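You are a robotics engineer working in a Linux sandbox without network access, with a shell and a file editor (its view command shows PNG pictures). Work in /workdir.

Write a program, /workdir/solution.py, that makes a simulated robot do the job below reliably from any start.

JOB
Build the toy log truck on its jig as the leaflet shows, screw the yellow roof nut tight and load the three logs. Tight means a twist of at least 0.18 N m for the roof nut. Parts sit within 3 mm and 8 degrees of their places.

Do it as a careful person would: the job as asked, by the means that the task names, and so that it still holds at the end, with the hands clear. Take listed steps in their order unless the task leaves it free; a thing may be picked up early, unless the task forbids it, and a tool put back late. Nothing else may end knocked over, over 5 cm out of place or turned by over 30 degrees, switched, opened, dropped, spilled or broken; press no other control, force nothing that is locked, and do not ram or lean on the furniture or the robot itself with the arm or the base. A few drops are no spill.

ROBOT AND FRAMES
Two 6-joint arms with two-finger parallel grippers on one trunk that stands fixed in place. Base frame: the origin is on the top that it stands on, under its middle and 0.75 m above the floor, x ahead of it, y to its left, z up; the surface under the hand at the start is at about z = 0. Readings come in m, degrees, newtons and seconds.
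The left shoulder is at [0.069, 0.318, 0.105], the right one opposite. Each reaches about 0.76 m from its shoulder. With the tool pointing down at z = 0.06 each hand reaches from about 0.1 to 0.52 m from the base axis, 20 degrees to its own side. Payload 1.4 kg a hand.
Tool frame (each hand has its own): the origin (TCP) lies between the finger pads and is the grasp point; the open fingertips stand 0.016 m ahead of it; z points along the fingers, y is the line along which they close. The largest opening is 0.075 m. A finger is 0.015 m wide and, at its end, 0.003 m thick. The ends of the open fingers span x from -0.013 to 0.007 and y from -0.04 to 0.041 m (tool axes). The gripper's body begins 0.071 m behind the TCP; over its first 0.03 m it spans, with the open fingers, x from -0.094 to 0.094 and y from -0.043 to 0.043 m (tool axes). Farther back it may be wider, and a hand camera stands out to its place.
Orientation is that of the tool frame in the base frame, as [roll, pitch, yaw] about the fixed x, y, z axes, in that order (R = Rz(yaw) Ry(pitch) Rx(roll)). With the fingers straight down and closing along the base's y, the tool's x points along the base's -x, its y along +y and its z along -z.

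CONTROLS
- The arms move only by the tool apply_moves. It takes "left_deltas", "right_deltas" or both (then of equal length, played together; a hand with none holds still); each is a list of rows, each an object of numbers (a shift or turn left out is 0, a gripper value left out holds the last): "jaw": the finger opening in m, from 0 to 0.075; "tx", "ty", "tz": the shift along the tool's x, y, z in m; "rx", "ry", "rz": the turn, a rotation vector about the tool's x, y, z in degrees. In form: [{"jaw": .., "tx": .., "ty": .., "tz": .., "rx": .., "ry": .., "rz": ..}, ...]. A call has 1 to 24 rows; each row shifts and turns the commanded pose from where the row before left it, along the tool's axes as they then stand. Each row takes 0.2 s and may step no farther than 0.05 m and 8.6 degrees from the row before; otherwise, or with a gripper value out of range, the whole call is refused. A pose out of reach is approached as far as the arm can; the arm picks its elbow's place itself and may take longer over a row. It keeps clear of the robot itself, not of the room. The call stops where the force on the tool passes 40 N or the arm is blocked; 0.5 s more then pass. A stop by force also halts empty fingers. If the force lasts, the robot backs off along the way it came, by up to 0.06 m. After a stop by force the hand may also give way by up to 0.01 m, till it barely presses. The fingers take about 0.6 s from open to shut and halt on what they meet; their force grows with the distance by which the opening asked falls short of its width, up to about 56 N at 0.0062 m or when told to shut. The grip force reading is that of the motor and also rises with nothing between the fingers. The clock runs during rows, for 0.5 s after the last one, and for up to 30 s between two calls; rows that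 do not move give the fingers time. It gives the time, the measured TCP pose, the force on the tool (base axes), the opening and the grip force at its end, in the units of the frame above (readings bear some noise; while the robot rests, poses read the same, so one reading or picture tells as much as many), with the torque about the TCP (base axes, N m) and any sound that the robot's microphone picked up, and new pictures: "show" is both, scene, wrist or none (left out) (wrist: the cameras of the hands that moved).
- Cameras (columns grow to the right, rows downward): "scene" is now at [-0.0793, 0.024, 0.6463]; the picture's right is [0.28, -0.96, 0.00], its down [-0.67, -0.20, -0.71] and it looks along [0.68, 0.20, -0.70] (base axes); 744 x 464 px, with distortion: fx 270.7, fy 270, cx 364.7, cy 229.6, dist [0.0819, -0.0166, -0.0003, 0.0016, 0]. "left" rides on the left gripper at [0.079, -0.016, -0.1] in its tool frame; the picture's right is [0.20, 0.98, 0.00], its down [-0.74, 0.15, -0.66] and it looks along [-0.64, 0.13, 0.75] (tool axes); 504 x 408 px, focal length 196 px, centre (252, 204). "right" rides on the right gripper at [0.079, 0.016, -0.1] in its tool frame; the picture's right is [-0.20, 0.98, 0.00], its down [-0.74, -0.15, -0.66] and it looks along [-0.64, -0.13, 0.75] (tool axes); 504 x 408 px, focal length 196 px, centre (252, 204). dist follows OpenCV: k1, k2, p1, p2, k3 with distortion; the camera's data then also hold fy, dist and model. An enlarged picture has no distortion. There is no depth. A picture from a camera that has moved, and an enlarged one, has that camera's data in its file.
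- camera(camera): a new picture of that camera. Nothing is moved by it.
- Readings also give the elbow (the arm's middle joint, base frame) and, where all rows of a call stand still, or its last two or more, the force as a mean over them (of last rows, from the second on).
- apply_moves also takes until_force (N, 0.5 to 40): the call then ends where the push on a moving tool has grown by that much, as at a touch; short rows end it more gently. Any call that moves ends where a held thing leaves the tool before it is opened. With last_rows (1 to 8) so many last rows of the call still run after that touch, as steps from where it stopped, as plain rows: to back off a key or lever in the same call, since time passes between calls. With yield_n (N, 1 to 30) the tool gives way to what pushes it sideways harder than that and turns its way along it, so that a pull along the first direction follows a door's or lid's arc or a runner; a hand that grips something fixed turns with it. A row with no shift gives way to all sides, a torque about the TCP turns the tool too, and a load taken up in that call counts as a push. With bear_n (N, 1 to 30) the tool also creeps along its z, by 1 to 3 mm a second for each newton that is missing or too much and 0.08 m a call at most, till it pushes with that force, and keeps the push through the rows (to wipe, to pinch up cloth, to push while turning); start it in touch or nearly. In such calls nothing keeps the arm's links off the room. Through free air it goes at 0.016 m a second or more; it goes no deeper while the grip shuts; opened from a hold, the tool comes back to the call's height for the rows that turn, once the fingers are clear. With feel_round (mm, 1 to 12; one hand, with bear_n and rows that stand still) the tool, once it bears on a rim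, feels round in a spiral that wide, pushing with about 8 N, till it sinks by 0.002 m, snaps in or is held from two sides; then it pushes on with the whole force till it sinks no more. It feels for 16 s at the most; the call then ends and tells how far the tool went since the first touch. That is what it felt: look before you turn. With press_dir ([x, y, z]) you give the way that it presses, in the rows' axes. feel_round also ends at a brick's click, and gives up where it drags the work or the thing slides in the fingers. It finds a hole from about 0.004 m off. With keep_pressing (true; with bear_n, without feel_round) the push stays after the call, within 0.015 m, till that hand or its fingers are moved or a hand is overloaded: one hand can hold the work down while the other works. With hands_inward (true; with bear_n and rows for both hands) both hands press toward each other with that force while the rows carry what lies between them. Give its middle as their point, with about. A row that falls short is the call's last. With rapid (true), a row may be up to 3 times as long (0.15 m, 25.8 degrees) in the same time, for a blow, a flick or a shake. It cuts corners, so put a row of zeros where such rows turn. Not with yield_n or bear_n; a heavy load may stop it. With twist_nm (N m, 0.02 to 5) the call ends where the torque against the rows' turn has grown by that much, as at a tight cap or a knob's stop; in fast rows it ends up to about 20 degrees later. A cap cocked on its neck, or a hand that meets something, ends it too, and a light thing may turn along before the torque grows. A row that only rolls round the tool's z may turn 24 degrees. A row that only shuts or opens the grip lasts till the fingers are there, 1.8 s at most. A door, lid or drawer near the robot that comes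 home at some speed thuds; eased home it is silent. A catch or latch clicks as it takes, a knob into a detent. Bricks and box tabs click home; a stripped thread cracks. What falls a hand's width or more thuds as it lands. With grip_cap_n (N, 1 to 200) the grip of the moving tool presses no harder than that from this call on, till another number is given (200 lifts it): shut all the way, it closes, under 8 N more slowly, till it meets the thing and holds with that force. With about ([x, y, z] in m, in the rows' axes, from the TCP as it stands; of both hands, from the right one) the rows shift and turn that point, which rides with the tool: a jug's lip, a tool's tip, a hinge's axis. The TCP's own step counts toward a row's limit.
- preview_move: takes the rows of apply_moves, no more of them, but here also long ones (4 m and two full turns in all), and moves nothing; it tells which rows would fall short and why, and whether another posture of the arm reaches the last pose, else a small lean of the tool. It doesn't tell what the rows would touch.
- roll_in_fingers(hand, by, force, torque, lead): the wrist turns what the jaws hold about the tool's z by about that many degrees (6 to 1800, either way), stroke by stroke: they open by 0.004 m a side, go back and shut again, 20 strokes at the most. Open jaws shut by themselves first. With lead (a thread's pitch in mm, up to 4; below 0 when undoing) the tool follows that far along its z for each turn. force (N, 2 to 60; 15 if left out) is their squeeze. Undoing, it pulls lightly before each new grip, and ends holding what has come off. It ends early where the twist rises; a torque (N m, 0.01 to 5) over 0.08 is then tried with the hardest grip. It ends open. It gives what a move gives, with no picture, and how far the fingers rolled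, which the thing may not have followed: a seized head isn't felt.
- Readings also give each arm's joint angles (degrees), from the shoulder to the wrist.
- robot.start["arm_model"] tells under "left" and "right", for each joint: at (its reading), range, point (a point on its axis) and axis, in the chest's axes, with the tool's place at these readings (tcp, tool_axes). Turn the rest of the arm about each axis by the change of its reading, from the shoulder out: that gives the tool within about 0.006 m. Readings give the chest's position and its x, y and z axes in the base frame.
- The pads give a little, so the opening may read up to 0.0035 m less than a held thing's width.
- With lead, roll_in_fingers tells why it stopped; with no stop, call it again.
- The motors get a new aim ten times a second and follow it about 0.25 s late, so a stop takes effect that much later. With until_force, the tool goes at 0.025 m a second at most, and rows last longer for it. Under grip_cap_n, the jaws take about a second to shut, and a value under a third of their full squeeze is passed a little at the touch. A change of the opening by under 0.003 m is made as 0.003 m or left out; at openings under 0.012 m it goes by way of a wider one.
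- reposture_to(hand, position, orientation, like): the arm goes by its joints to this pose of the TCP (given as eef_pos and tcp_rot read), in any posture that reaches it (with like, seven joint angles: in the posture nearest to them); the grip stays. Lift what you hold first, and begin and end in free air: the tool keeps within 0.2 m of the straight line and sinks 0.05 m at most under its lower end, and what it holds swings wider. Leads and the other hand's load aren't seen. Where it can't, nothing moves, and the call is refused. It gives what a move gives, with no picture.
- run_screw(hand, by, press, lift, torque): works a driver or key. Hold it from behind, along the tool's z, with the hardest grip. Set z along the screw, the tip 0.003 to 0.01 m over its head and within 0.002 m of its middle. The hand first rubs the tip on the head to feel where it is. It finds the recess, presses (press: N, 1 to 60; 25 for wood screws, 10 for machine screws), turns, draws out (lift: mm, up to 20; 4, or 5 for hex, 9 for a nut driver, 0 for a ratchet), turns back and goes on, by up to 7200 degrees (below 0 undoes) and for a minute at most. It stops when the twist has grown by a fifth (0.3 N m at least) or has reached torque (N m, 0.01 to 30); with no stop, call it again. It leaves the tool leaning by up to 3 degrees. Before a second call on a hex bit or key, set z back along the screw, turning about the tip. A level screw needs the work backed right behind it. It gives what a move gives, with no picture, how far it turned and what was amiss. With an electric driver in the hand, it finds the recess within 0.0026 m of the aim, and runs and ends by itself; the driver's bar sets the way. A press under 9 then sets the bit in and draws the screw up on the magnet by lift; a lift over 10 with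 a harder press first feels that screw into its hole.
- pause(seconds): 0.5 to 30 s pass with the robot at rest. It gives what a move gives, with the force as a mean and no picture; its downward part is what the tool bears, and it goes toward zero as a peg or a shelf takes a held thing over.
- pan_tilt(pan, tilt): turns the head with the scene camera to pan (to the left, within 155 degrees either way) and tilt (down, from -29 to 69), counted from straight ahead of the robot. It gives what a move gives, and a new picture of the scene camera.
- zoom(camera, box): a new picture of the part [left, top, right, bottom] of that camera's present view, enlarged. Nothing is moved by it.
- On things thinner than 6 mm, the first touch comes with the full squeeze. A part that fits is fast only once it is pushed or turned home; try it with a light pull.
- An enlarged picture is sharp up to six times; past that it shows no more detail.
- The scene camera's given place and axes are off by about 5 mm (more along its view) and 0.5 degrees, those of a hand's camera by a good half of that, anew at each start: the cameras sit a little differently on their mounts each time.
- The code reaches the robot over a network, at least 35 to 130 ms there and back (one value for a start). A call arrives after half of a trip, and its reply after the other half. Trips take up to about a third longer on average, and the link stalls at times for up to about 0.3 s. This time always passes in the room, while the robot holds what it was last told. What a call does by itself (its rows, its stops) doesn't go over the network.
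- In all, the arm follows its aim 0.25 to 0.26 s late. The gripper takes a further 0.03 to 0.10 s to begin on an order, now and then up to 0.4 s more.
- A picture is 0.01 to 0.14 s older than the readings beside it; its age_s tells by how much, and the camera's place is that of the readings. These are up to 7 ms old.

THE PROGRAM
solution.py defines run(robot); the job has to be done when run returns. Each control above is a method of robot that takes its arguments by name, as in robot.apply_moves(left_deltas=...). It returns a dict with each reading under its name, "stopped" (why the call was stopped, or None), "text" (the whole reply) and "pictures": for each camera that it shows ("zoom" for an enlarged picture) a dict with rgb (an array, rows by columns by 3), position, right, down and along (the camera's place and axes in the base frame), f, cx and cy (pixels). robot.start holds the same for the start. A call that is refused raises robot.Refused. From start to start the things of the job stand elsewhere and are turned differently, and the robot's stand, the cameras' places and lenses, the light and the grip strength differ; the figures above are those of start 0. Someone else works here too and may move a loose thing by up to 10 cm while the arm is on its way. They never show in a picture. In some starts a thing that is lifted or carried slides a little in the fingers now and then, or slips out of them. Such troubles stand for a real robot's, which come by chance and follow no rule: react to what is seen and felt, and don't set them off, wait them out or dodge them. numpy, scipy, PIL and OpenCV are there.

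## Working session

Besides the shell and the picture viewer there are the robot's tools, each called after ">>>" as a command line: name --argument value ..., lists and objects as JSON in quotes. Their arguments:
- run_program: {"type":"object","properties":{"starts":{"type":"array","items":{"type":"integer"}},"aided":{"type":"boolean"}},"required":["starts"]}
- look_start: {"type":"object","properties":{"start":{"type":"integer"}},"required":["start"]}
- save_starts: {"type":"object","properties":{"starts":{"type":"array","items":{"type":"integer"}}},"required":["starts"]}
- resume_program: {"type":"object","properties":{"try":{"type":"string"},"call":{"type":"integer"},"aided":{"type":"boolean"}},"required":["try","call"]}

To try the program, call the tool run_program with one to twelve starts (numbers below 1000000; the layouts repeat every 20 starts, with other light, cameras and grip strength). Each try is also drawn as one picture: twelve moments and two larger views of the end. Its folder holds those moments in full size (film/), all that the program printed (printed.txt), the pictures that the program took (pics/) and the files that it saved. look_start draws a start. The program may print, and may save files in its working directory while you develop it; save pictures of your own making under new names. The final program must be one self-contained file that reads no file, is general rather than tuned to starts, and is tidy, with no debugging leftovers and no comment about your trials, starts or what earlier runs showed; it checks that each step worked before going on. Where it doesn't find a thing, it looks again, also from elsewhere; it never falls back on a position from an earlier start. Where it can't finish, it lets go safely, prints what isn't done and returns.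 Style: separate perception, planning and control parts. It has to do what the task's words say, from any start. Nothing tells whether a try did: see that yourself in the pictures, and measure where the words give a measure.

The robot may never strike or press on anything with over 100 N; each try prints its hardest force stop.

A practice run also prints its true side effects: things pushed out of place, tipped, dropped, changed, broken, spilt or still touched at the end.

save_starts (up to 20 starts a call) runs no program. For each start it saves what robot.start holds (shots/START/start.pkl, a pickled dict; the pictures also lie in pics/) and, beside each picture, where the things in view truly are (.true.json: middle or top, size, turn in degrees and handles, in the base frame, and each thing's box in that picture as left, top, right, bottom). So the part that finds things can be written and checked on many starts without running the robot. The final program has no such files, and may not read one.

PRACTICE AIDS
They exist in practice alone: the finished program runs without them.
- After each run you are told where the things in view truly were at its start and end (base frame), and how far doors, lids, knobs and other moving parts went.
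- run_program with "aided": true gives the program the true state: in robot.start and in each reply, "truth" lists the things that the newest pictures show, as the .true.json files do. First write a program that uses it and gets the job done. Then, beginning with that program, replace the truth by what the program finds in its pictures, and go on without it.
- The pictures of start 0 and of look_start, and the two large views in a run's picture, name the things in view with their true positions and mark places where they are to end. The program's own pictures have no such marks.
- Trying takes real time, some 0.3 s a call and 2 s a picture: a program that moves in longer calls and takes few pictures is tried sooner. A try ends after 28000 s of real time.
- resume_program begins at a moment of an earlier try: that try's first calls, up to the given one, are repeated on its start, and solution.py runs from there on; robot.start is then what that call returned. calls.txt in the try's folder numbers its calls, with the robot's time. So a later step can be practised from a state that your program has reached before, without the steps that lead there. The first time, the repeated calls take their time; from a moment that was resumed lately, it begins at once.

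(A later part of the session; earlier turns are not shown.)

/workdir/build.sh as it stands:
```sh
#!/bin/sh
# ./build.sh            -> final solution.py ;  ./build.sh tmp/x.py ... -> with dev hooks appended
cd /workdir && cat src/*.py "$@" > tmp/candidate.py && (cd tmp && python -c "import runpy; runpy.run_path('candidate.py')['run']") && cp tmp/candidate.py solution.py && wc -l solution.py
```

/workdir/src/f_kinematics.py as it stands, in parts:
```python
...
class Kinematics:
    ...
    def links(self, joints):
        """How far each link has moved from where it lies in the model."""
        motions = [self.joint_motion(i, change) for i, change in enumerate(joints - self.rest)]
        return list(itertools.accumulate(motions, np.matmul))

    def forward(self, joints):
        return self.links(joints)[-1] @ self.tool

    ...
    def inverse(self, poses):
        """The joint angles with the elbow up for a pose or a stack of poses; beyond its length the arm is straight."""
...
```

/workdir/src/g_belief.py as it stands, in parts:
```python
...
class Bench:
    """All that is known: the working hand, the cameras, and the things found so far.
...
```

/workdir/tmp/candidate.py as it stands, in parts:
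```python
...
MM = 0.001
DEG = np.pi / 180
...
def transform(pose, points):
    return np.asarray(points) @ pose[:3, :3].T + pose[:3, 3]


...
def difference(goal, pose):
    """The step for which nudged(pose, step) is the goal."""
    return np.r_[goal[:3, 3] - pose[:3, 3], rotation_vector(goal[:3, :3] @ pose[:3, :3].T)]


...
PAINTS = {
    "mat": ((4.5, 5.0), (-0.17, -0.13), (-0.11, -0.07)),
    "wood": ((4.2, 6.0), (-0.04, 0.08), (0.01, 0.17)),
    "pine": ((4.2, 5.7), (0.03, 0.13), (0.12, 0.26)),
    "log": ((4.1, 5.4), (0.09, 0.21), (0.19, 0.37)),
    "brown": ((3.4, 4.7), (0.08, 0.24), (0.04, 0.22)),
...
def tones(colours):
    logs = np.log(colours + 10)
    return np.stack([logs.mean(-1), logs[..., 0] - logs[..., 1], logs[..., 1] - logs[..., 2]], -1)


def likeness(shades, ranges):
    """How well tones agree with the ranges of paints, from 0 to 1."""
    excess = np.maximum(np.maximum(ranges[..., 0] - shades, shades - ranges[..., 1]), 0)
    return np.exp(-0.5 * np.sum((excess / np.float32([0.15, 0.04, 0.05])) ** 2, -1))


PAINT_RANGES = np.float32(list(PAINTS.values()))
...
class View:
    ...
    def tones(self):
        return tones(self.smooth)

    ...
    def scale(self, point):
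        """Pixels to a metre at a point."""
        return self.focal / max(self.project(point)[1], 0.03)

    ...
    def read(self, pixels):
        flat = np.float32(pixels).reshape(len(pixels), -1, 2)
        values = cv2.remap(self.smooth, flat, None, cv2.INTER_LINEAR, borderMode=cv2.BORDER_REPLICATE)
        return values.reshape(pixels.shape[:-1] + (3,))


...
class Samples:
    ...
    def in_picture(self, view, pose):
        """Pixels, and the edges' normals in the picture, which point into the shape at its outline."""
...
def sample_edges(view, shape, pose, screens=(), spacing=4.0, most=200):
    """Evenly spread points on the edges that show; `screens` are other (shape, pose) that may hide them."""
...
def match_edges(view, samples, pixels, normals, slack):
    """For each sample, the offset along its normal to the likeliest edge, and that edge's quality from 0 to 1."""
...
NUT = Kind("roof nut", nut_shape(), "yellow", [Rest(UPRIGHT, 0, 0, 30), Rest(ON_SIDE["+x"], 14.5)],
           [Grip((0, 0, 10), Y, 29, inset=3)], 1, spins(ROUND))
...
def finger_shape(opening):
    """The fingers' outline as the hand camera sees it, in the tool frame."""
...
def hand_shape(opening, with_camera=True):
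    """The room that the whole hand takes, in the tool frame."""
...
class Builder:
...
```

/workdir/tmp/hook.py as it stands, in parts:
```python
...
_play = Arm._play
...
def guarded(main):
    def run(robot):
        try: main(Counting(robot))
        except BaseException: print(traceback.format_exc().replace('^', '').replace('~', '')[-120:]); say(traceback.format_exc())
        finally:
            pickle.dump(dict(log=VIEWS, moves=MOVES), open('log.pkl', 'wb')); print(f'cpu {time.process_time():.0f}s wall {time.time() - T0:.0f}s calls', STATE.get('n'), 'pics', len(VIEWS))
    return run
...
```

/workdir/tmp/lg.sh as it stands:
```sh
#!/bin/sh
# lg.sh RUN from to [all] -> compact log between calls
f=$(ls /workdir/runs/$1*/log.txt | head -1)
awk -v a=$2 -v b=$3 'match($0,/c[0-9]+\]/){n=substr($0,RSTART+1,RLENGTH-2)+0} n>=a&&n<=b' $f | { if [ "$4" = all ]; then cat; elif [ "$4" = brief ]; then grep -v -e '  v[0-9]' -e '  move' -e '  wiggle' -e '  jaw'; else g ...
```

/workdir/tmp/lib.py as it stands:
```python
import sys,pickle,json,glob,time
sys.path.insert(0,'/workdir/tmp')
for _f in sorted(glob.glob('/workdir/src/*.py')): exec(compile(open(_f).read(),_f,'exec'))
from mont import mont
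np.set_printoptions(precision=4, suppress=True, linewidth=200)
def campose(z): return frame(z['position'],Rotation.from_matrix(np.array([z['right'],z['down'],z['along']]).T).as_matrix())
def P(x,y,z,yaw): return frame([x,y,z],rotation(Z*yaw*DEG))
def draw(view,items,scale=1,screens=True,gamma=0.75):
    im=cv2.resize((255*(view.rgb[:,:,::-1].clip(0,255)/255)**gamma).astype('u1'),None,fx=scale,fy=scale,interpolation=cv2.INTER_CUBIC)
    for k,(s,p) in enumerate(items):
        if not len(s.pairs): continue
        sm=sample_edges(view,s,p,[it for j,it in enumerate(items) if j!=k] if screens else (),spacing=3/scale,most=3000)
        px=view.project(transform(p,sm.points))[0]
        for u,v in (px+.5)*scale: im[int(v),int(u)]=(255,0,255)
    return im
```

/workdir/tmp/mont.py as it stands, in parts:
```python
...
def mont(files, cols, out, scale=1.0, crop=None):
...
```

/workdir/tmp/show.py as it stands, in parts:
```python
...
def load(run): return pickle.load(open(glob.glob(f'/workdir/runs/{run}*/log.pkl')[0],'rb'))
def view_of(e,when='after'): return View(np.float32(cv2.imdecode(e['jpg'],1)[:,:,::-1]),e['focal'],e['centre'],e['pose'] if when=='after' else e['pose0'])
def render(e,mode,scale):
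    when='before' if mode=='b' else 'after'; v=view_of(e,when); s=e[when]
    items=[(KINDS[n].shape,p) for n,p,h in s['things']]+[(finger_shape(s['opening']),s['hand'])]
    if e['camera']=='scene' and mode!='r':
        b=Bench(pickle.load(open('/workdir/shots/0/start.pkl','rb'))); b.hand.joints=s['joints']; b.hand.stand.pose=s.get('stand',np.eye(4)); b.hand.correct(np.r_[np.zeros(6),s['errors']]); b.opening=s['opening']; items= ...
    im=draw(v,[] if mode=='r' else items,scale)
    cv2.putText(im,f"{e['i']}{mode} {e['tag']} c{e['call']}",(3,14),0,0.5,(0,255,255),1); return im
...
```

View /workdir/tmp/m.png

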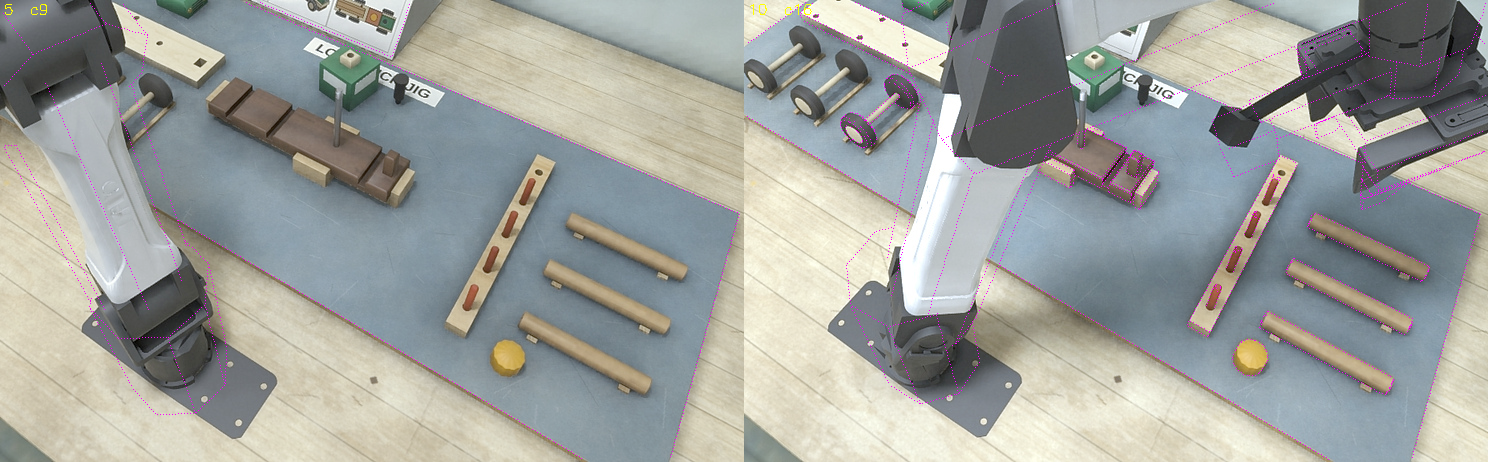

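```bash
cd /workdir && python - <<'E'
import json,glob
for s in range(20):
    seen={}
    for f in glob.glob(f'/workdir/shots/{s}/pics/*.true.json'):
        d=json.load(open(f)); d=d if isinstance(d,list) else d.get('things',d)
        for t in d:
            seen[t['name']]=t
    print(s,' | '.join(f"{n.split()[-1]} {t.get('middle')} {t.get('size') if n in('roof nut','exhaust stack') else ''}".replace('0.','.').replace(', ',',') for n,t in seen.items() if n in('roof nut','exhaust stack','truck cab')))
E
for s in 2 3 7; do grep -n -A7 "===== roof nut" runs/021_start$s/log.txt | head -9 | cut -c1-170; done
```

```text
0 cab None  | stack None [.019,.019,.044] | nut None [.03,.03,.022]
1 cab None  | stack None [.019,.019,.044] | nut None [.03,.03,.022]
2 cab None  | stack None [.019,.019,.044] | nut None [.03,.03,.022]
3 cab None  | stack None [.019,.019,.044] | nut None [.03,.03,.022]
4 cab None  | stack None [.019,.019,.044] | nut None [.03,.03,.022]
5 cab None  | stack None [.019,.019,.044] | nut None [.03,.03,.022]
6 cab None  | stack None [.019,.019,.044] | nut None [.03,.03,.022]
7 cab None  | stack None [.019,.019,.044] | nut None [.03,.03,.022]
8 cab None  | stack None [.019,.019,.044]
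9 cab None  | stack None [.019,.019,.044] | nut None [.03,.03,.022]
10 cab None  | stack None [.019,.019,.044] | nut None [.03,.03,.022]
11 cab None  | stack None [.019,.019,.044] | nut None [.03,.03,.022]
12 cab None  | stack None [.019,.019,.044] | nut None [.03,.03,.022]
13 cab None  | stack None [.019,.019,.044] | nut None [.03,.03,.022]
14 cab None  | stack None [.019,.019,.044] | nut None [.03,.03,.022]
15 cab None  | stack None [.019,.019,.044] | nut None [.03,.03,.022]
16 cab None  | stack None [.019,.019,.044] | nut None [.03,.03,.022]
17 cab None  | stack None [.019,.019,.044] | nut None [.03,.03,.022]
18 cab None  | stack None [.019,.019,.044] | nut None [.03,.03,.022]
19 cab None  | stack None [.019,.019,.044] | nut None [.03,.03,.022]
475:[ 384.0 c364] ===== roof nut cpu 86 wall 692
476-[ 384.0 c364] plan  (160,108,25) face -138 lean 31 -> (226,535,35) face 30 lean 30 STOP w 29 cost 0.8
477-[ 388.0 c365]     jaw 0.044 0.0441
478-[ 393.6 c366]     move 69 (160,104,64) face -138 lean 31 miss [-0.2, 3.0, 1.5, 0.1, -0.2, -0.0] F [-0.7, -0.5, 1.3] Mz -0.03  
479-[ 393.6 c367]   v201 left f196 log 0.72/65 d1.3,0.6; log 0.61/68 d0.9,0.3; log 0.75/72 d0.5,0.1; roof  0.42/27 d1.0,0.2; stake 0.79/158 d0.5,0.2; stake 0.80/27 d1.1,1
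480-[ 393.6 c368]   v202 left f685 roof  0.33/93 d0.4,0.6; stake 0.53/83 d0.4,0.1
481-[ 395.4 c369]     move 1 (159,107,66) face -138 lean 32 miss [0.4, 0.5, -0.2, -0.4, -0.0, 0.0] F [0.0, -1.7, -0.1] Mz -0.02  
482-[ 396.5 c370]     move 1 (159,106,52) face -138 lean 31 miss [0.2, 1.8, -1.1, 0.1, -0.1, -0.1] F [-0.7, 0.7, -0.5] Mz 0.01 guarded 
--
753:[ 590.8 c585] ===== roof nut cpu 127 wall 1017
754-[ 590.8 c585] plan  (157,75,20) face -3 lean 10 -> (335,295,147) face -10 lean 10 direct w 29 cost 0.8
755-[ 594.0 c586]     jaw 0.044 0.0439
756-[ 597.6 c587]     move 61 (155,75,61) face -3 lean 10 miss [2.0, -0.5, -0.9, 0.4, -0.3, -0.0] F [0.3, 0.2, 1.8] Mz -0.03  
757-[ 597.6 c588]   v329 left f196 log 0.52/47 d5.8,0.8; log 0.82/20 d0.9,0.3; roof  0.57/32 d1.4,0.8; wheel 0.26/33 d0.5,0.0
758-[ 597.6 c589]   v330 left f685 roof  0.31/110 d0.2,3.4; stake 0.51/57 d3.4,0.6; mat 0.60/99 d1.3,0.2
759-[ 599.4 c590]     move 1 (158,76,60) face -4 lean 10 miss [0.6, -0.7, 0.2, -0.2, -0.1, 0.3] F [-1.0, 2.5, -1.9] Mz 0.01  
760-[ 600.4 c591]     move 1 (159,74,47) face -3 lean 10 miss [-0.3, 0.9, -0.9, 0.2, -0.1, -0.2] F [-0.3, -0.1, 0.3] Mz 0.01 guarded 
--
535:[ 394.6 c412] ===== roof nut cpu 103 wall 741
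536-[ 394.6 c412] plan  (153,167,21) face -10 lean 30 -> (237,536,36) face 126 lean 31 STOP w 29 cost 0.3
537-[ 397.6 c413]     jaw 0.044 0.0441
538-[ 400.9 c414]     move 59 (153,166,63) face -10 lean 30 miss [0.2, 0.6, -1.9, 0.4, 0.3, 0.2] F [-0.3, -0.6, 1.5] Mz 0.0  
539-[ 400.9 c415]   v234 left f196 log 0.69/66 d4.6,0.6; chass 0.47/33 d3.3,0.6; roof  0.80/36 d1.3,0.4; log 0.84/51 d0.3,0.1; wheel 0.61/85 d1.9,0.3; wheel 0.38/13 d0.1,
540-[ 400.9 c416]   v235 left f685 roof  0.61/125 d0.2,0.3; stake 0.33/53 d0.2,0.1; mat 0.35/76 d0.2,0.0
541-[ 402.5 c417]     move 1 (152,167,61) face -9 lean 30 miss [0.4, -0.2, 0.2, -0.1, 0.0, -0.2] F [2.2, 3.0, -1.8] Mz -0.1  
542-[ 403.5 c418]     move 1 (154,167,46) face -9 lean 30 miss [-0.7, -0.4, -0.3, 0.0, -0.1, -0.4] F [-0.8, -1.8, 1.4] Mz 0.02 guarded 
--
```

```bash
cd /workdir && cat > tmp/multi.py <<'E'
# multi.py cols scale RUN:idx[b|r] ...
exec(open('/workdir/tmp/show.py').read().split("if __name__")[0])
ims=[]; C={}
for a in sys.argv[3:]:
    run,i=a.split(':'); C.setdefault(run,None); C[run]=C[run] or load(run)['log']
    for j in i.split(','):
        mode=j[-1] if j[-1] in 'br' else ''; ims.append(render(C[run][int(j.rstrip('br'))],mode,float(sys.argv[2])))
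mont(ims,int(sys.argv[1]),'/workdir/tmp/m.png')
E
python tmp/multi.py 3 0.9 021_start2:202,202r,204 021_start3:330,330r,332 021_start7:235,235r,237; python - <<'E'
import json
d=json.load(open('/workdir/shots/2/pics/000_scene.true.json')); print(str(d)[:400])
E
```

```text
{'time_s': 0.0, 'things': [{'name': 'wheel set', 'centre': [0.262, 0.529, 0.035], 'size': [0.048, 0.048, 0.092], 'yaw': -90.0, 'tilt': 90, 'foot_top_z': [0.01, 0.06], 'box': [240, 136, 274, 178]}, {'name': 'wheel set', 'centre': [0.262, 0.614, 0.035], 'size': [0.048, 0.048, 0.092], 'yaw': -90.0, 'tilt': 90, 'foot_top_z': [0.01, 0.06], 'box': [210, 123, 253, 163]}, {'name': 'wheel set', 'centre': [
```

View /workdir/tmp/m.png

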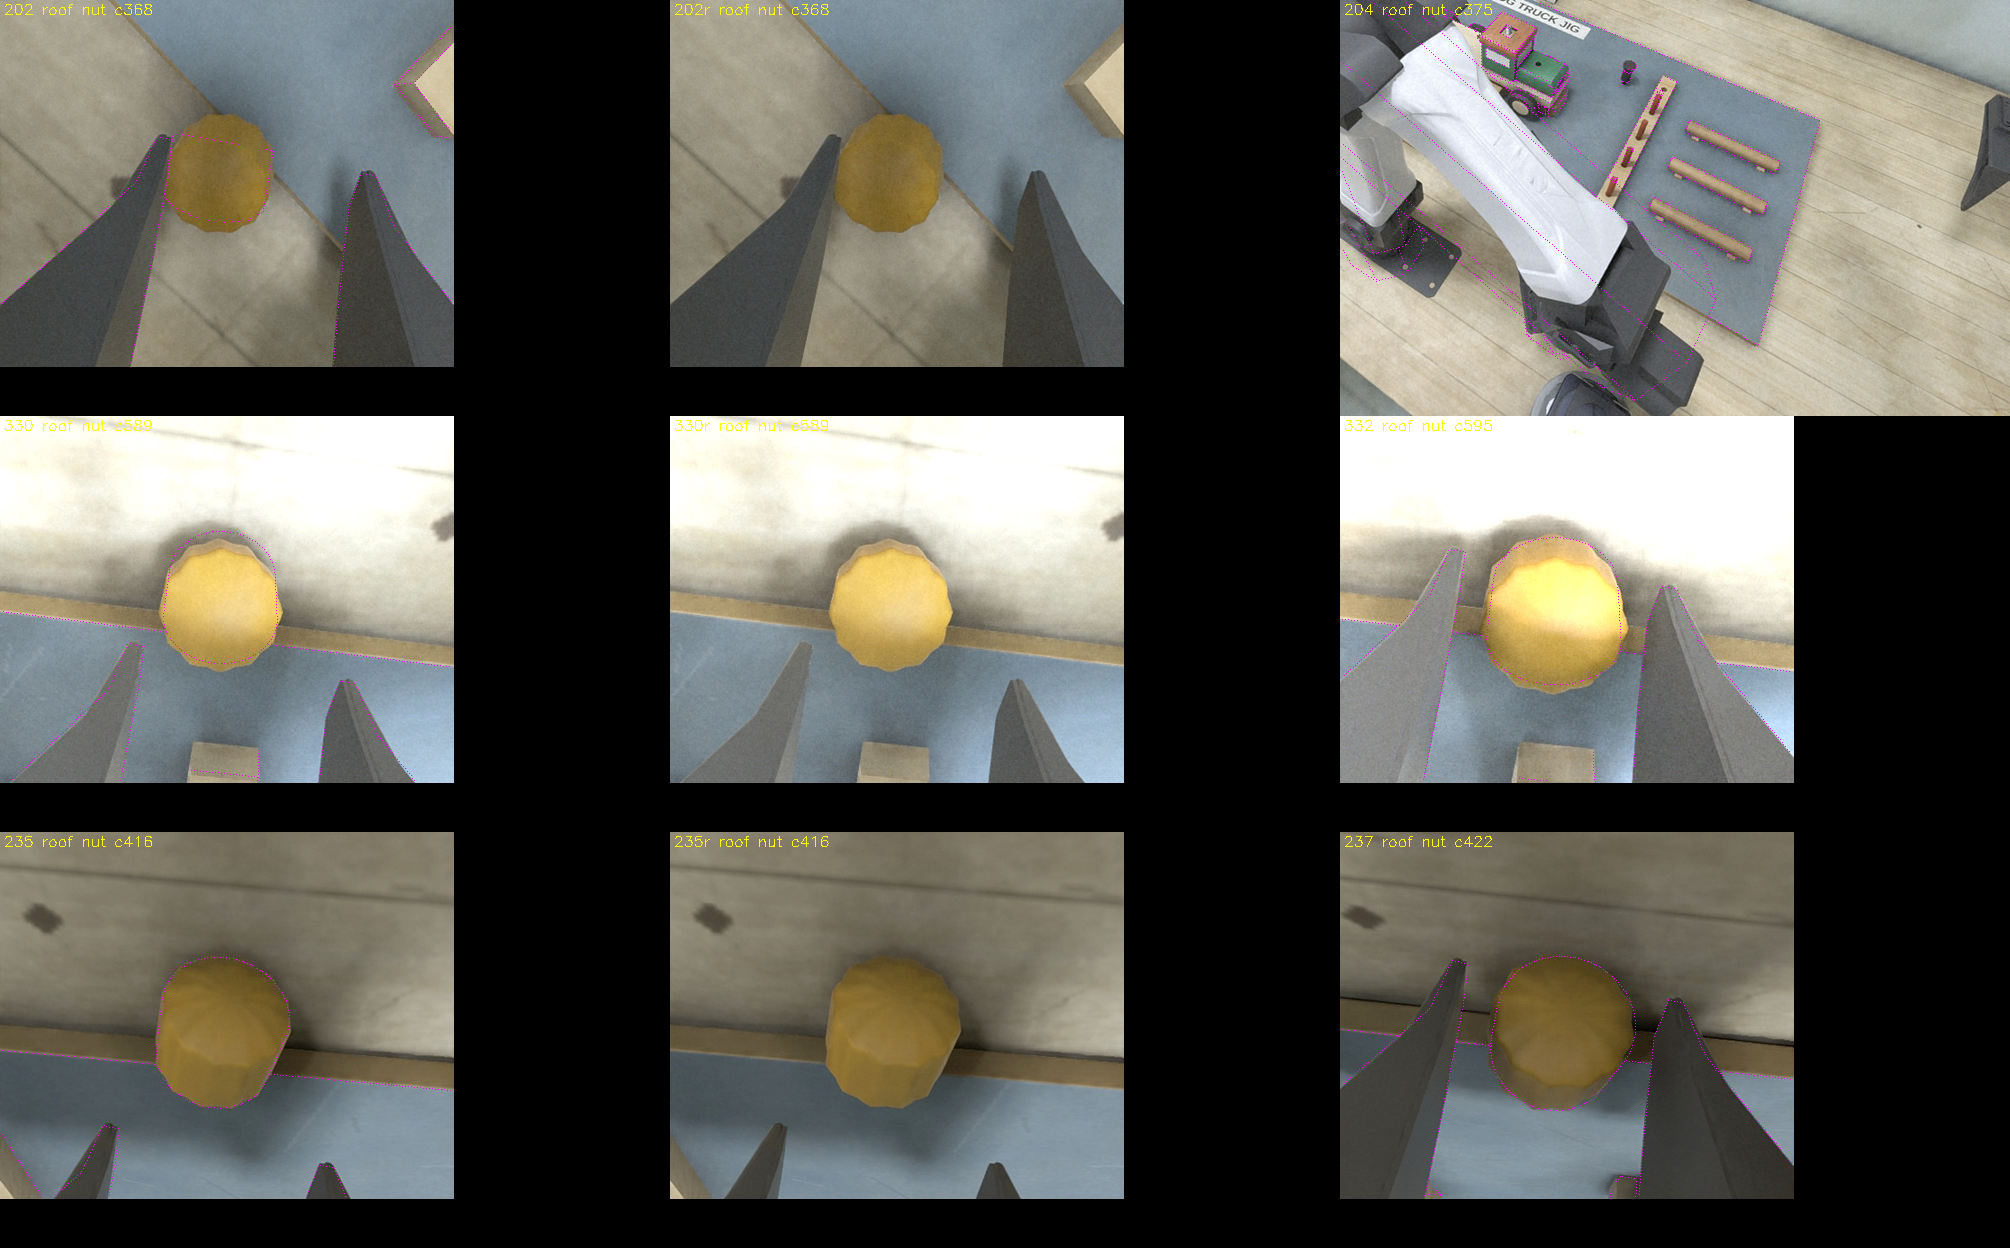

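```bash
cd /workdir && python - <<'E'
import json,glob
for s in range(20):
    seen={}
    for f in glob.glob(f'/workdir/shots/{s}/pics/*.true.json'):
        for t in json.load(open(f))['things']: seen[t['name']]=t
    print(s,' | '.join(f"{n.split()[-1]} {t.get('centre')} t{t.get('tilt')}".replace('0.','.').replace(', ',',') for n,t in seen.items() if n in('roof nut','exhaust stack') or t.get('tilt') not in (None,0,90)))
E
W=200 tmp/lg.sh 021_start7 419 424 all; W=170 tmp/lg.sh 021_start3 596 612 | head -20; grep -n BLOCKED runs/021_start3/log.txt | head -2 | cut -c1-600
```

```text
0 stack [.44,.154,.033] t0 | nut [.234,.382,.022] t0
1 stack [.462,.129,.033] t0 | nut [.271,.184,.022] t0
2 stack [.437,.137,.033] t0 | nut [.164,.11,.016] t30
3 stack [.458,.208,.033] t0 | nut [.163,.07,.016] t26
4 stack [.453,-.052,.033] t0 | nut [.236,.3,.022] t0
5 stack [.514,.281,.033] t0 | nut [.279,.451,.022] t0
6 stack [.448,-.049,.033] t0 | nut [.19,-.028,.022] t0
7 stack [.444,-.023,.033] t0 | nut [.156,.166,.014] t90
8 stack [.485,.053,.033] t0
9 stack [.468,.273,.033] t0 | nut [.222,.026,.022] t0
10 stack [.501,.308,.033] t0 | nut [.24,.317,.022] t0
11 stack [.494,.025,.033] t0 | nut [.324,-.129,.022] t0
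12 stack [.549,.243,.008] t85 | nut [.244,.36,.022] t0
13 stack [.523,.069,.033] t0 | nut [.16,.217,.011] t0
14 stack [.356,.143,.033] t0 | nut [.254,.227,.022] t0
15 stack [.535,.167,.022] t0 | nut [.179,.439,.022] t0
16 stack [.436,.223,.033] t0 | nut [.164,-.042,.017] t28
17 stack [.532,.24,.022] t0 | nut [.312,.158,.022] t0
18 stack [.52,.09,.033] t0 | nut [.243,.385,.022] t0
19 stack [.442,.046,.033] t0 | nut [.258,.173,.022] t0
c419] move 1 (154,168,32) face -9 lean 30 miss [-0.7,-1.1,-0.6,0.2,0,0.0] F [-1.1,-0.4,1.1] g 
c420] v236 left f196 log 0.63/70 d0.4,0.1; roof 0.79/37 d0.8,0.2; log 0.77/33 d0.3,0.1; wheel 0.70/87 d2.0,0.4
c421] move 1 (153,167,21) face -9 lean 30 miss [-0.5,0.2,0,0.2,0.2,0] F [1.0,-0.7,0.6] g 
c422] v237 left f687 roof 0.39/130 d0.4,0.1; stake 0.19/24 d0.3,0.0
c422] forget roof nut [159. 166. 14.] 0
c422] MISHAP in watch_loose the roof nut is no longer where it was
c422] RECOVER True
c423] jaw 0.051 0.0511
c424] move 4 (152,167,59) face -9 lean 30 miss [0.6,-0.3,1.1,-0.2,-0.5,-0.1] F [1.2,0,-1.4] 
c424] ===== roof nut cpu 105 wall 753
c596] jaw 0.051 0.051
c597] move 4 (160,74,61) face -3 lean 10 miss [0,2.1,1.0,0.2,-0.3,0.1] F [-0.5,0.6,-0.9] 
c597] ===== roof nut cpu 130 wall 1030
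c603] move 93 (149,616,216) face 75 lean 21 miss [-3.5,2.2,-5.9,-0.5,0.8,0.1] F [-0.9,-4.8,-6.0] 
c607] found roof nut [160. 75. 14.] [-1. -0.04 -0. ]
c607] plan (159,75,24) face -178 lean 30 -> (223,542,33) face 60 lean 30 STOP w 29 cost 0.3
c608] jaw 0.044 0.0439
c610] move 120 (157,73,61) face -178 lean 29 miss [2.5,1.3,2.6,-0.1,-0.5,-0.3] F [-0.9,-0.1,1.6] 
789:[ 631.3 c616] BLOCKED None force: 0.0
810:[ 642.2 c627] BLOCKED None force: 0.1
```

```bash
cd /workdir && W=170 tmp/lg.sh 021_start3 610 617 | head -20; sed -n 786,792p runs/021_start3/log.txt | cut -c1-300; grep -n "^616\|^ *616" runs/021_start3/calls.txt | cut -c1-400; cat > tmp/t_q.py <<'E'
exec(open('/workdir/tmp/show.py').read().split("if __name__")[0])
L=load(sys.argv[1])['log']
for i in sys.argv[2:]:
    e=L[int(i)]; v=view_of(e); p=[p for n,p,h in e['after']['things'] if n=='roof nut'][0]
    s=sample_edges(v,NUT.shape,p,[(finger_shape(e['after']['opening']),e['after']['hand'])]); px,nm=s.in_picture(v,p); sc=v.scale(p[:3,3]); least=np.hypot(.9,.2*MM*sc)
    off,q=match_edges(v,s,px,nm,np.full(len(s),least)); print('scale px/mm',sc*MM,'least',least,'support',q.mean(),'off sd',off.std())
    t=tones(v.read(px+3*nm)); print('tones',np.percentile(t,[5,50,95],axis=0).T.round(2).tolist(),'lik',likeness(t,PAINT_RANGES[list(PAINTS).index('yellow')]).mean())
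    c=np.linalg.norm(v.read(px+1.0*nm)-v.read(px-1.0*nm),axis=1)/(np.linalg.norm(v.read(px),axis=1)+60); print('energy',np.percentile(c**2/(c**2+.002),[10,50,90]).round(2))
E
python tmp/t_q.py 021_start7 235 237
```

```text
c610] move 120 (157,73,61) face -178 lean 29 miss [2.5,1.3,2.6,-0.1,-0.5,-0.3] F [-0.9,-0.1,1.6] 
c613] move 1 (155,75,62) face -175 lean 30 miss [0.7,-1.2,1.9,0,-0.2,-0.2] F [0.7,0.8,-1.3] 
c614] move 1 (156,75,63) face -176 lean 30 miss [-0.1,-1.1,0.7,-0.4,-0.1,0.1] F [0.2,-0.3,-0.2] 
c615] move 1 (155,75,50) face -175 lean 30 miss [0.2,-0.9,-0.9,0.2,-0.1,0] F [0.1,-0.2,1.4] g 
c616] BLOCKED None force: 0.0
right_joint angles: [0.4,26.6,0,73.8,81.3,89.7,0.4]
right_elbow: [0.198,-0.299,0.341]
left joints allow a turn about the tool's z of: [0,-200.0]
chest position: [0,-0.0002,0.1049]
chest axes: [[1.0,0,0.0],[0,1.0,0],[0,0.0,1.0]]
head pan,tilt: [32.9,50.0]
c616] MISHAP in follow the arm was stopped (out of reach)
c616] RECOVER True
c617] jaw 0.051 0.051
[ 628.5 c613]     move 1 (155,75,62) face -175 lean 30 miss [0.7, -1.2, 1.9, -0.0, -0.2, -0.2] F [0.7, 0.8, -1.3] Mz -0.04  
[ 629.5 c614]     move 1 (156,75,63) face -176 lean 30 miss [-0.1, -1.1, 0.7, -0.4, -0.1, 0.1] F [0.2, -0.3, -0.2] Mz 0.01  
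[ 630.5 c615]     move 1 (155,75,50) face -175 lean 30 miss [0.2, -0.9, -0.9, 0.2, -0.1, 0.0] F [0.1, -0.2, 1.4] Mz -0.02 guarded 
[ 631.3 c616] BLOCKED None force: 0.0
right_joint angles: [0.4, 26.6, 0.0, 73.8, 81.3, 89.7, 0.4]
right_elbow: [0.198, -0.299, 0.341]
left joints allow a turn about the tool's z of: [0.0, -200.0]
616:616 631.3 s apply_moves
scale px/mm 4.433533770063507 least 1.263427428708013 support 0.5572150480717273 off sd 1.263469285106961
tones [[3.92, 4.25, 4.41], [0.18, 0.24, 0.27], [0.5, 0.67, 0.9]] lik 0.9891183
energy [0.48 0.76 0.96]
scale px/mm 4.801779969690942 least 1.316162465310801 support 0.2650537179361904 off sd 2.0998516574093364
tones [[3.43, 3.85, 4.35], [0.1, 0.22, 0.27], [0.25, 0.57, 0.86]] lik 0.5429868
energy [0.2  0.7  0.93]
```

```bash
cd /workdir && cat > tmp/t_x.py <<'E'
exec(open('/workdir/tmp/show.py').read().split("if __name__")[0])
k=Bench(pickle.load(open('/workdir/shots/0/start.pkl','rb'))).kinematics; print(k.limits.T/DEG)
M=load('021_start3')['moves']
for m in M:
    if 625<m['t']<633: print(m['t'],(m['aims'][-1]/DEG).round(1),(m['q']/DEG).round(1))
for r in ('021_start0','021_start4'):
    M=load(r)['moves']; A=np.vstack([m['aims'] for m in M]); print((A.min(0)/DEG).round(1),(A.max(0)/DEG).round(1))
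E
python tmp/t_x.py; grep -n -i "reach" runs/021_start3/printed.txt | head -3
```

```text
[[-148.      -88.       24.7561  -88.        2.     -118.    ]
 [ 173.      118.      175.       88.      178.      118.    ]]
626.9 [ 95.1  -2.3 132.1  54.2 119.5 -74. ] [ 95.6  -1.7 131.5  54.4 119.1 -73.5]
628.5 [ 96.   -1.2 130.   55.9 119.8 -70.4] [ 96.4  -0.8 130.4  55.5 119.4 -70.1]
629.5 [ 95.7  -1.4 130.   56.  119.9 -70.9] [ 96.2  -0.9 130.2  55.9 119.5 -70.6]
630.5 [ 95.9   0.5 132.4  51.9 119.8 -70.6] [ 96.3   0.4 132.5  52.1 119.5 -70.4]
[ -76.6  -29.5   29.3   33.3   75.5 -107.1] [ 60.6  60.9 138.5  84.6 119.8 104. ]
[-75.5 -26.5  28.5  34.   62.2 -89.6] [ 59.8  60.2 139.3  86.  104.9  84.5]
7:c616 roof nut: the arm was stopped (out of reach)
8:c627 roof nut: the arm was stopped (out of reach)
9:c636 roof nut: the arm was stopped (out of reach)
```

```bash
cd /workdir && cat > tmp/x_prev.py <<'E'

def main(robot):
    b = Builder(robot); k = b.bench.kinematics; arm = b.arm
    q = np.array([70, 0.5, 125, 51.9, 100, -20]) * DEG
    q0 = k.inverse(arm.aim); up = q0.copy(); up[1:4] = (10 * DEG, 80 * DEG, 70 * DEG); mid = up.copy(); mid[0] = q[0]
    arm._play(np.vstack([np.linspace(q0, up, 10), np.linspace(up, mid, 30), np.linspace(mid, q - np.r_[0, 0, 15, 0, 0, 0] * DEG, 10)]), True)
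    def prev(qs):
        rows = []; last = arm.aim
        for qq in qs:
            p = k.forward(qq); st = difference(p, last); l = st.reshape(2, 3) @ last[:3, :3]; last = p
            rows.append(dict(zip(("tx", "ty", "tz", "rx", "ry", "rz"), np.r_[l[0], l[1] / DEG].tolist())))
        return robot.preview_move(left_deltas=rows)
    qa = k.inverse(arm.aim)
    for n, tgt in enumerate(([96, 0.5, 132.4, 51.9, 119.8, -70.6], [96, 3, 135, 47, 119.8, -70.6], [90, 3, 135, 47, 119.8, -70.6], [96, 3, 135, 47, 90, 0], [110, 3, 135, 47, 90, 0], [125, 3, 135, 47, 90, 0], [80, 3, 135, 47, 119.8, -70.6], [60, 3, 135, 47, 119.8, -70.6], [60, 3, 135, 47, 119.8, 0], [96, 3, 135, 47, 119.8, 0], [96, 25, 90, 65, 90, 0])):
        t = np.array(tgt) * DEG; r = prev(np.linspace(qa, t, 11)[1:]); print(tgt, (k.forward(t)[:3, 3] / MM).round(), r['text'][:420].replace('\n', ' / '), [x for x in r if x != 'text'] if n == 0 else '')
run = guarded(main)
E
./build.sh tmp/hook.py tmp/x_prev.py
```

```text
2416 solution.py
```

>>> run_program --starts '[3]'

```text
start 3: the program ran to its end; ended at 6 s after 12 calls; force stops 0; side effects: none; picture: runs/024_start3/film.png
truly, at the start (base frame, m): wheel set middle [0.262, 0.529, 0.035], turned -90.0 degrees; wheel set middle [0.262, 0.614, 0.035], turned -90.0 degrees; wheel set middle [0.262, 0.699, 0.035], turned -90.0 degrees; truck deck middle [0.377, 0.631, 0.019], turned -90.0 degrees; truck cab middle [0.422, 0.456, 0.043], turned -102.0 degrees; truck hood middle [0.476, 0.378, 0.025], turned 12.0 degrees; cab roof middle [0.472, 0.732, 0.019], turned -90.0 degrees; exhaust stack middle [0.458, 0.208, 0.033], turned -110.0 degrees; load stake middle [0.247, 0.08, 0.039], turned -90.0 degrees; load stake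 middle [0.297, 0.08, 0.039], turned -90.0 degrees; load stake middle [0.347, 0.08, 0.039], turned -90.0 degrees; load stake middle [0.397, 0.08, 0.039], turned -90.0 degrees; toy log middle [0.267, -0.032, 0.02], turned -150.0 degrees; toy log middle [0.337, -0.032, 0.02], turned -149.0 degrees; toy log middle [0.407, -0.032, 0.02], turned -147.0 degrees; roof nut middle [0.163, 0.07, 0.016], turned -40.0 degrees
truly, at the end (base frame, m): wheel set middle [0.262, 0.614, 0.035], turned -90.0 degrees; wheel set middle [0.262, 0.699, 0.035], turned -90.0 degrees; truck deck middle [0.377, 0.631, 0.019], turned -90.0 degrees; truck cab middle [0.422, 0.456, 0.043], turned -102.0 degrees; truck hood middle [0.476, 0.378, 0.025], turned 12.0 degrees; cab roof middle [0.472, 0.732, 0.019], turned -90.0 degrees; exhaust stack middle [0.458, 0.208, 0.033], turned -110.0 degrees; load stake middle [0.247, 0.08, 0.039], turned -90.0 degrees; load stake middle [0.297, 0.08, 0.039], turned -90.0 degrees; load stake middle [0.397, 0.08, 0.039], turned -90.0 degrees; toy log middle [0.267, -0.032, 0.02], turned -150.0 degrees; toy log middle [0.337, -0.032, 0.02], turned -149.0 degrees; toy log middle [0.407, -0.032, 0.02], turned -147.0 degrees; roof nut middle [0.163, 0.07, 0.016], turned -40.0 degrees; truck chassis middle [0.342, 0.332, 0.08], turned -90.0 degrees; log truck jig board middle [0.352, 0.33, 0.019], turned -90.0 degrees
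[96, 0.5, 132.4, 51.9, 119.8, -70.6] [156.  77.  50.] every row is in reach ['stopped', 'every row is in reach', 'pictures']
[96, 3, 135, 47, 119.8, -70.6] [156.  78.  31.] every row is in reach 
[90, 3, 135, 47, 119.8, -70.6] [179.  89.  31.] every row is in reach 
[96, 3, 135, 47, 90, 0] [ 41. 123.  -9.] left hand would fall short: row 6, 7, 8, 9, 10 (row 6: the arm would meet the robot's body; short by 0.015 m and 2.0 degrees; no clear posture reaches the last pose from here) 
[110, 3, 135, 47, 90, 0] [ -1. 133.  -9.] left hand would fall short: row 5, 6, 7, 8, 9, 10 (row 5: the arm would meet the robot's body; short by 0.03 m and 3.0 degrees; no clear posture reaches the last pose from here; it does with the tool turned by [-14.0, -6.0, -1.0] degrees about the base axes) 
[125, 3, 135, 47, 90, 0] [-42. 154.  -9.] left hand would fall short: row 4, 5, 6, 7, 8, 9, 10 (row 4: the arm would meet the robot's body; short by 0.026 m and 3.0 degrees; another posture of the arm reaches the last pose) 
[80, 3, 135, 47, 119.8, -70.6] [213. 113.  31.] every row is in reach 
[60, 3, 135, 47, 119.8, -70.6] [268. 177.  31.] every row is in reach 
[60, 3, 135, 47, 119.8, 0] [221. 186.  13.] every row is in reach 
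[96, 3, 135, 47, 119.8, 0] [123. 113.  13.] left hand would fall short: row 8, 9, 10 (row 8: the arm would meet the robot's body; short by 0.01 m and 2.0 degrees; no clear posture reaches the last pose from here; it does with the tool turned by [3.0, 30.0, 3.0] degrees about the base axes) 
[96, 25, 90, 65, 90, 0] [ 25. -33.  55.] left hand would fall short: row 8, 9, 10 (row 8: the arm would meet the robot's body; short by 0.019 m and 2.0 degrees; no clear posture reaches the last pose from here) 
cpu 0s wall 4s calls 12 pics 0
```

```bash
cd /workdir && cat > tmp/t_x.py <<'E'
exec(open('/workdir/tmp/show.py').read().split("if __name__")[0])
k=Bench(pickle.load(open('/workdir/shots/0/start.pkl','rb'))).kinematics
qa=np.array([70, 0.5, 110, 51.9, 100, -20])
for tgt,row in (([96, 0.5, 132.4, 51.9, 119.8, -70.6],11),([96, 3, 135, 47, 119.8, -70.6],11),([96, 3, 135, 47, 90, 0],6), ([110, 3, 135, 47, 90, 0],5), ([125, 3, 135, 47, 90, 0],4),([96, 3, 135, 47, 119.8, 0],8), ([96, 25, 90, 65, 90, 0],8)):
    out=[]
    for r in (row-1,min(row,10)):
        q=np.linspace(qa,tgt,11)[r]*DEG; P=transform(k.forward(q),hand_shape(.075).probes); d=np.hypot(P[:,0],P[:,1]); i=d.argmin()
        A=np.vstack([transform(l,s.probes) for l,s in zip(k.links(q),k.limbs)]); j=np.hypot(A[:,0],A[:,1]).argmin()
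        out.append(f"hand {d[i]/MM:.0f} at {(P[i]/MM).round()} limb {np.hypot(*A[j,:2])/MM:.0f} at {(A[j]/MM).round()}")
    print(tgt,out)
E
python tmp/t_x.py
```

```text
[96, 0.5, 132.4, 51.9, 119.8, -70.6] ['hand 37 at [  8.  36. 195.] limb 5 at [  3.   4. 270.]', 'hand 37 at [  8.  36. 195.] limb 5 at [  3.   4. 270.]']
[96, 3, 135, 47, 119.8, -70.6] ['hand 38 at [  8.  37. 176.] limb 4 at [  3.   3. 246.]', 'hand 38 at [  8.  37. 176.] limb 4 at [  3.   3. 246.]']
[96, 3, 135, 47, 90, 0] ['hand 39 at [ 38.  -3. 116.] limb 44 at [ 43.   6. 289.]', 'hand 23 at [ 23.  -3. 105.] limb 30 at [ 30.   2. 273.]']
[110, 3, 135, 47, 90, 0] ['hand 25 at [ 25.  -2. 127.] limb 28 at [ 28.   3. 301.]', 'hand 1 at [  1.  -1. 116.] limb 7 at [  7.  -0. 285.]']
[125, 3, 135, 47, 90, 0] ['hand 26 at [ 25.  -6. 138.] limb 26 at [ 26.   1. 314.]', 'hand 1 at [ 0. -1. 93.] limb 1 at [ -1.  -0. 275.]']
[96, 3, 135, 47, 119.8, 0] ['hand 38 at [ 32.  20. 206.] limb 17 at [ 17.  -0. 256.]', 'hand 33 at [ 20.  27. 193.] limb 7 at [  3.   7. 244.]']
[96, 25, 90, 65, 90, 0] ['hand 18 at [ 18.  -5. 144.] limb 17 at [ 17.   1. 339.]', 'hand 10 at [  0. -10. 140.] limb 3 at [  3.   1. 335.]']
```

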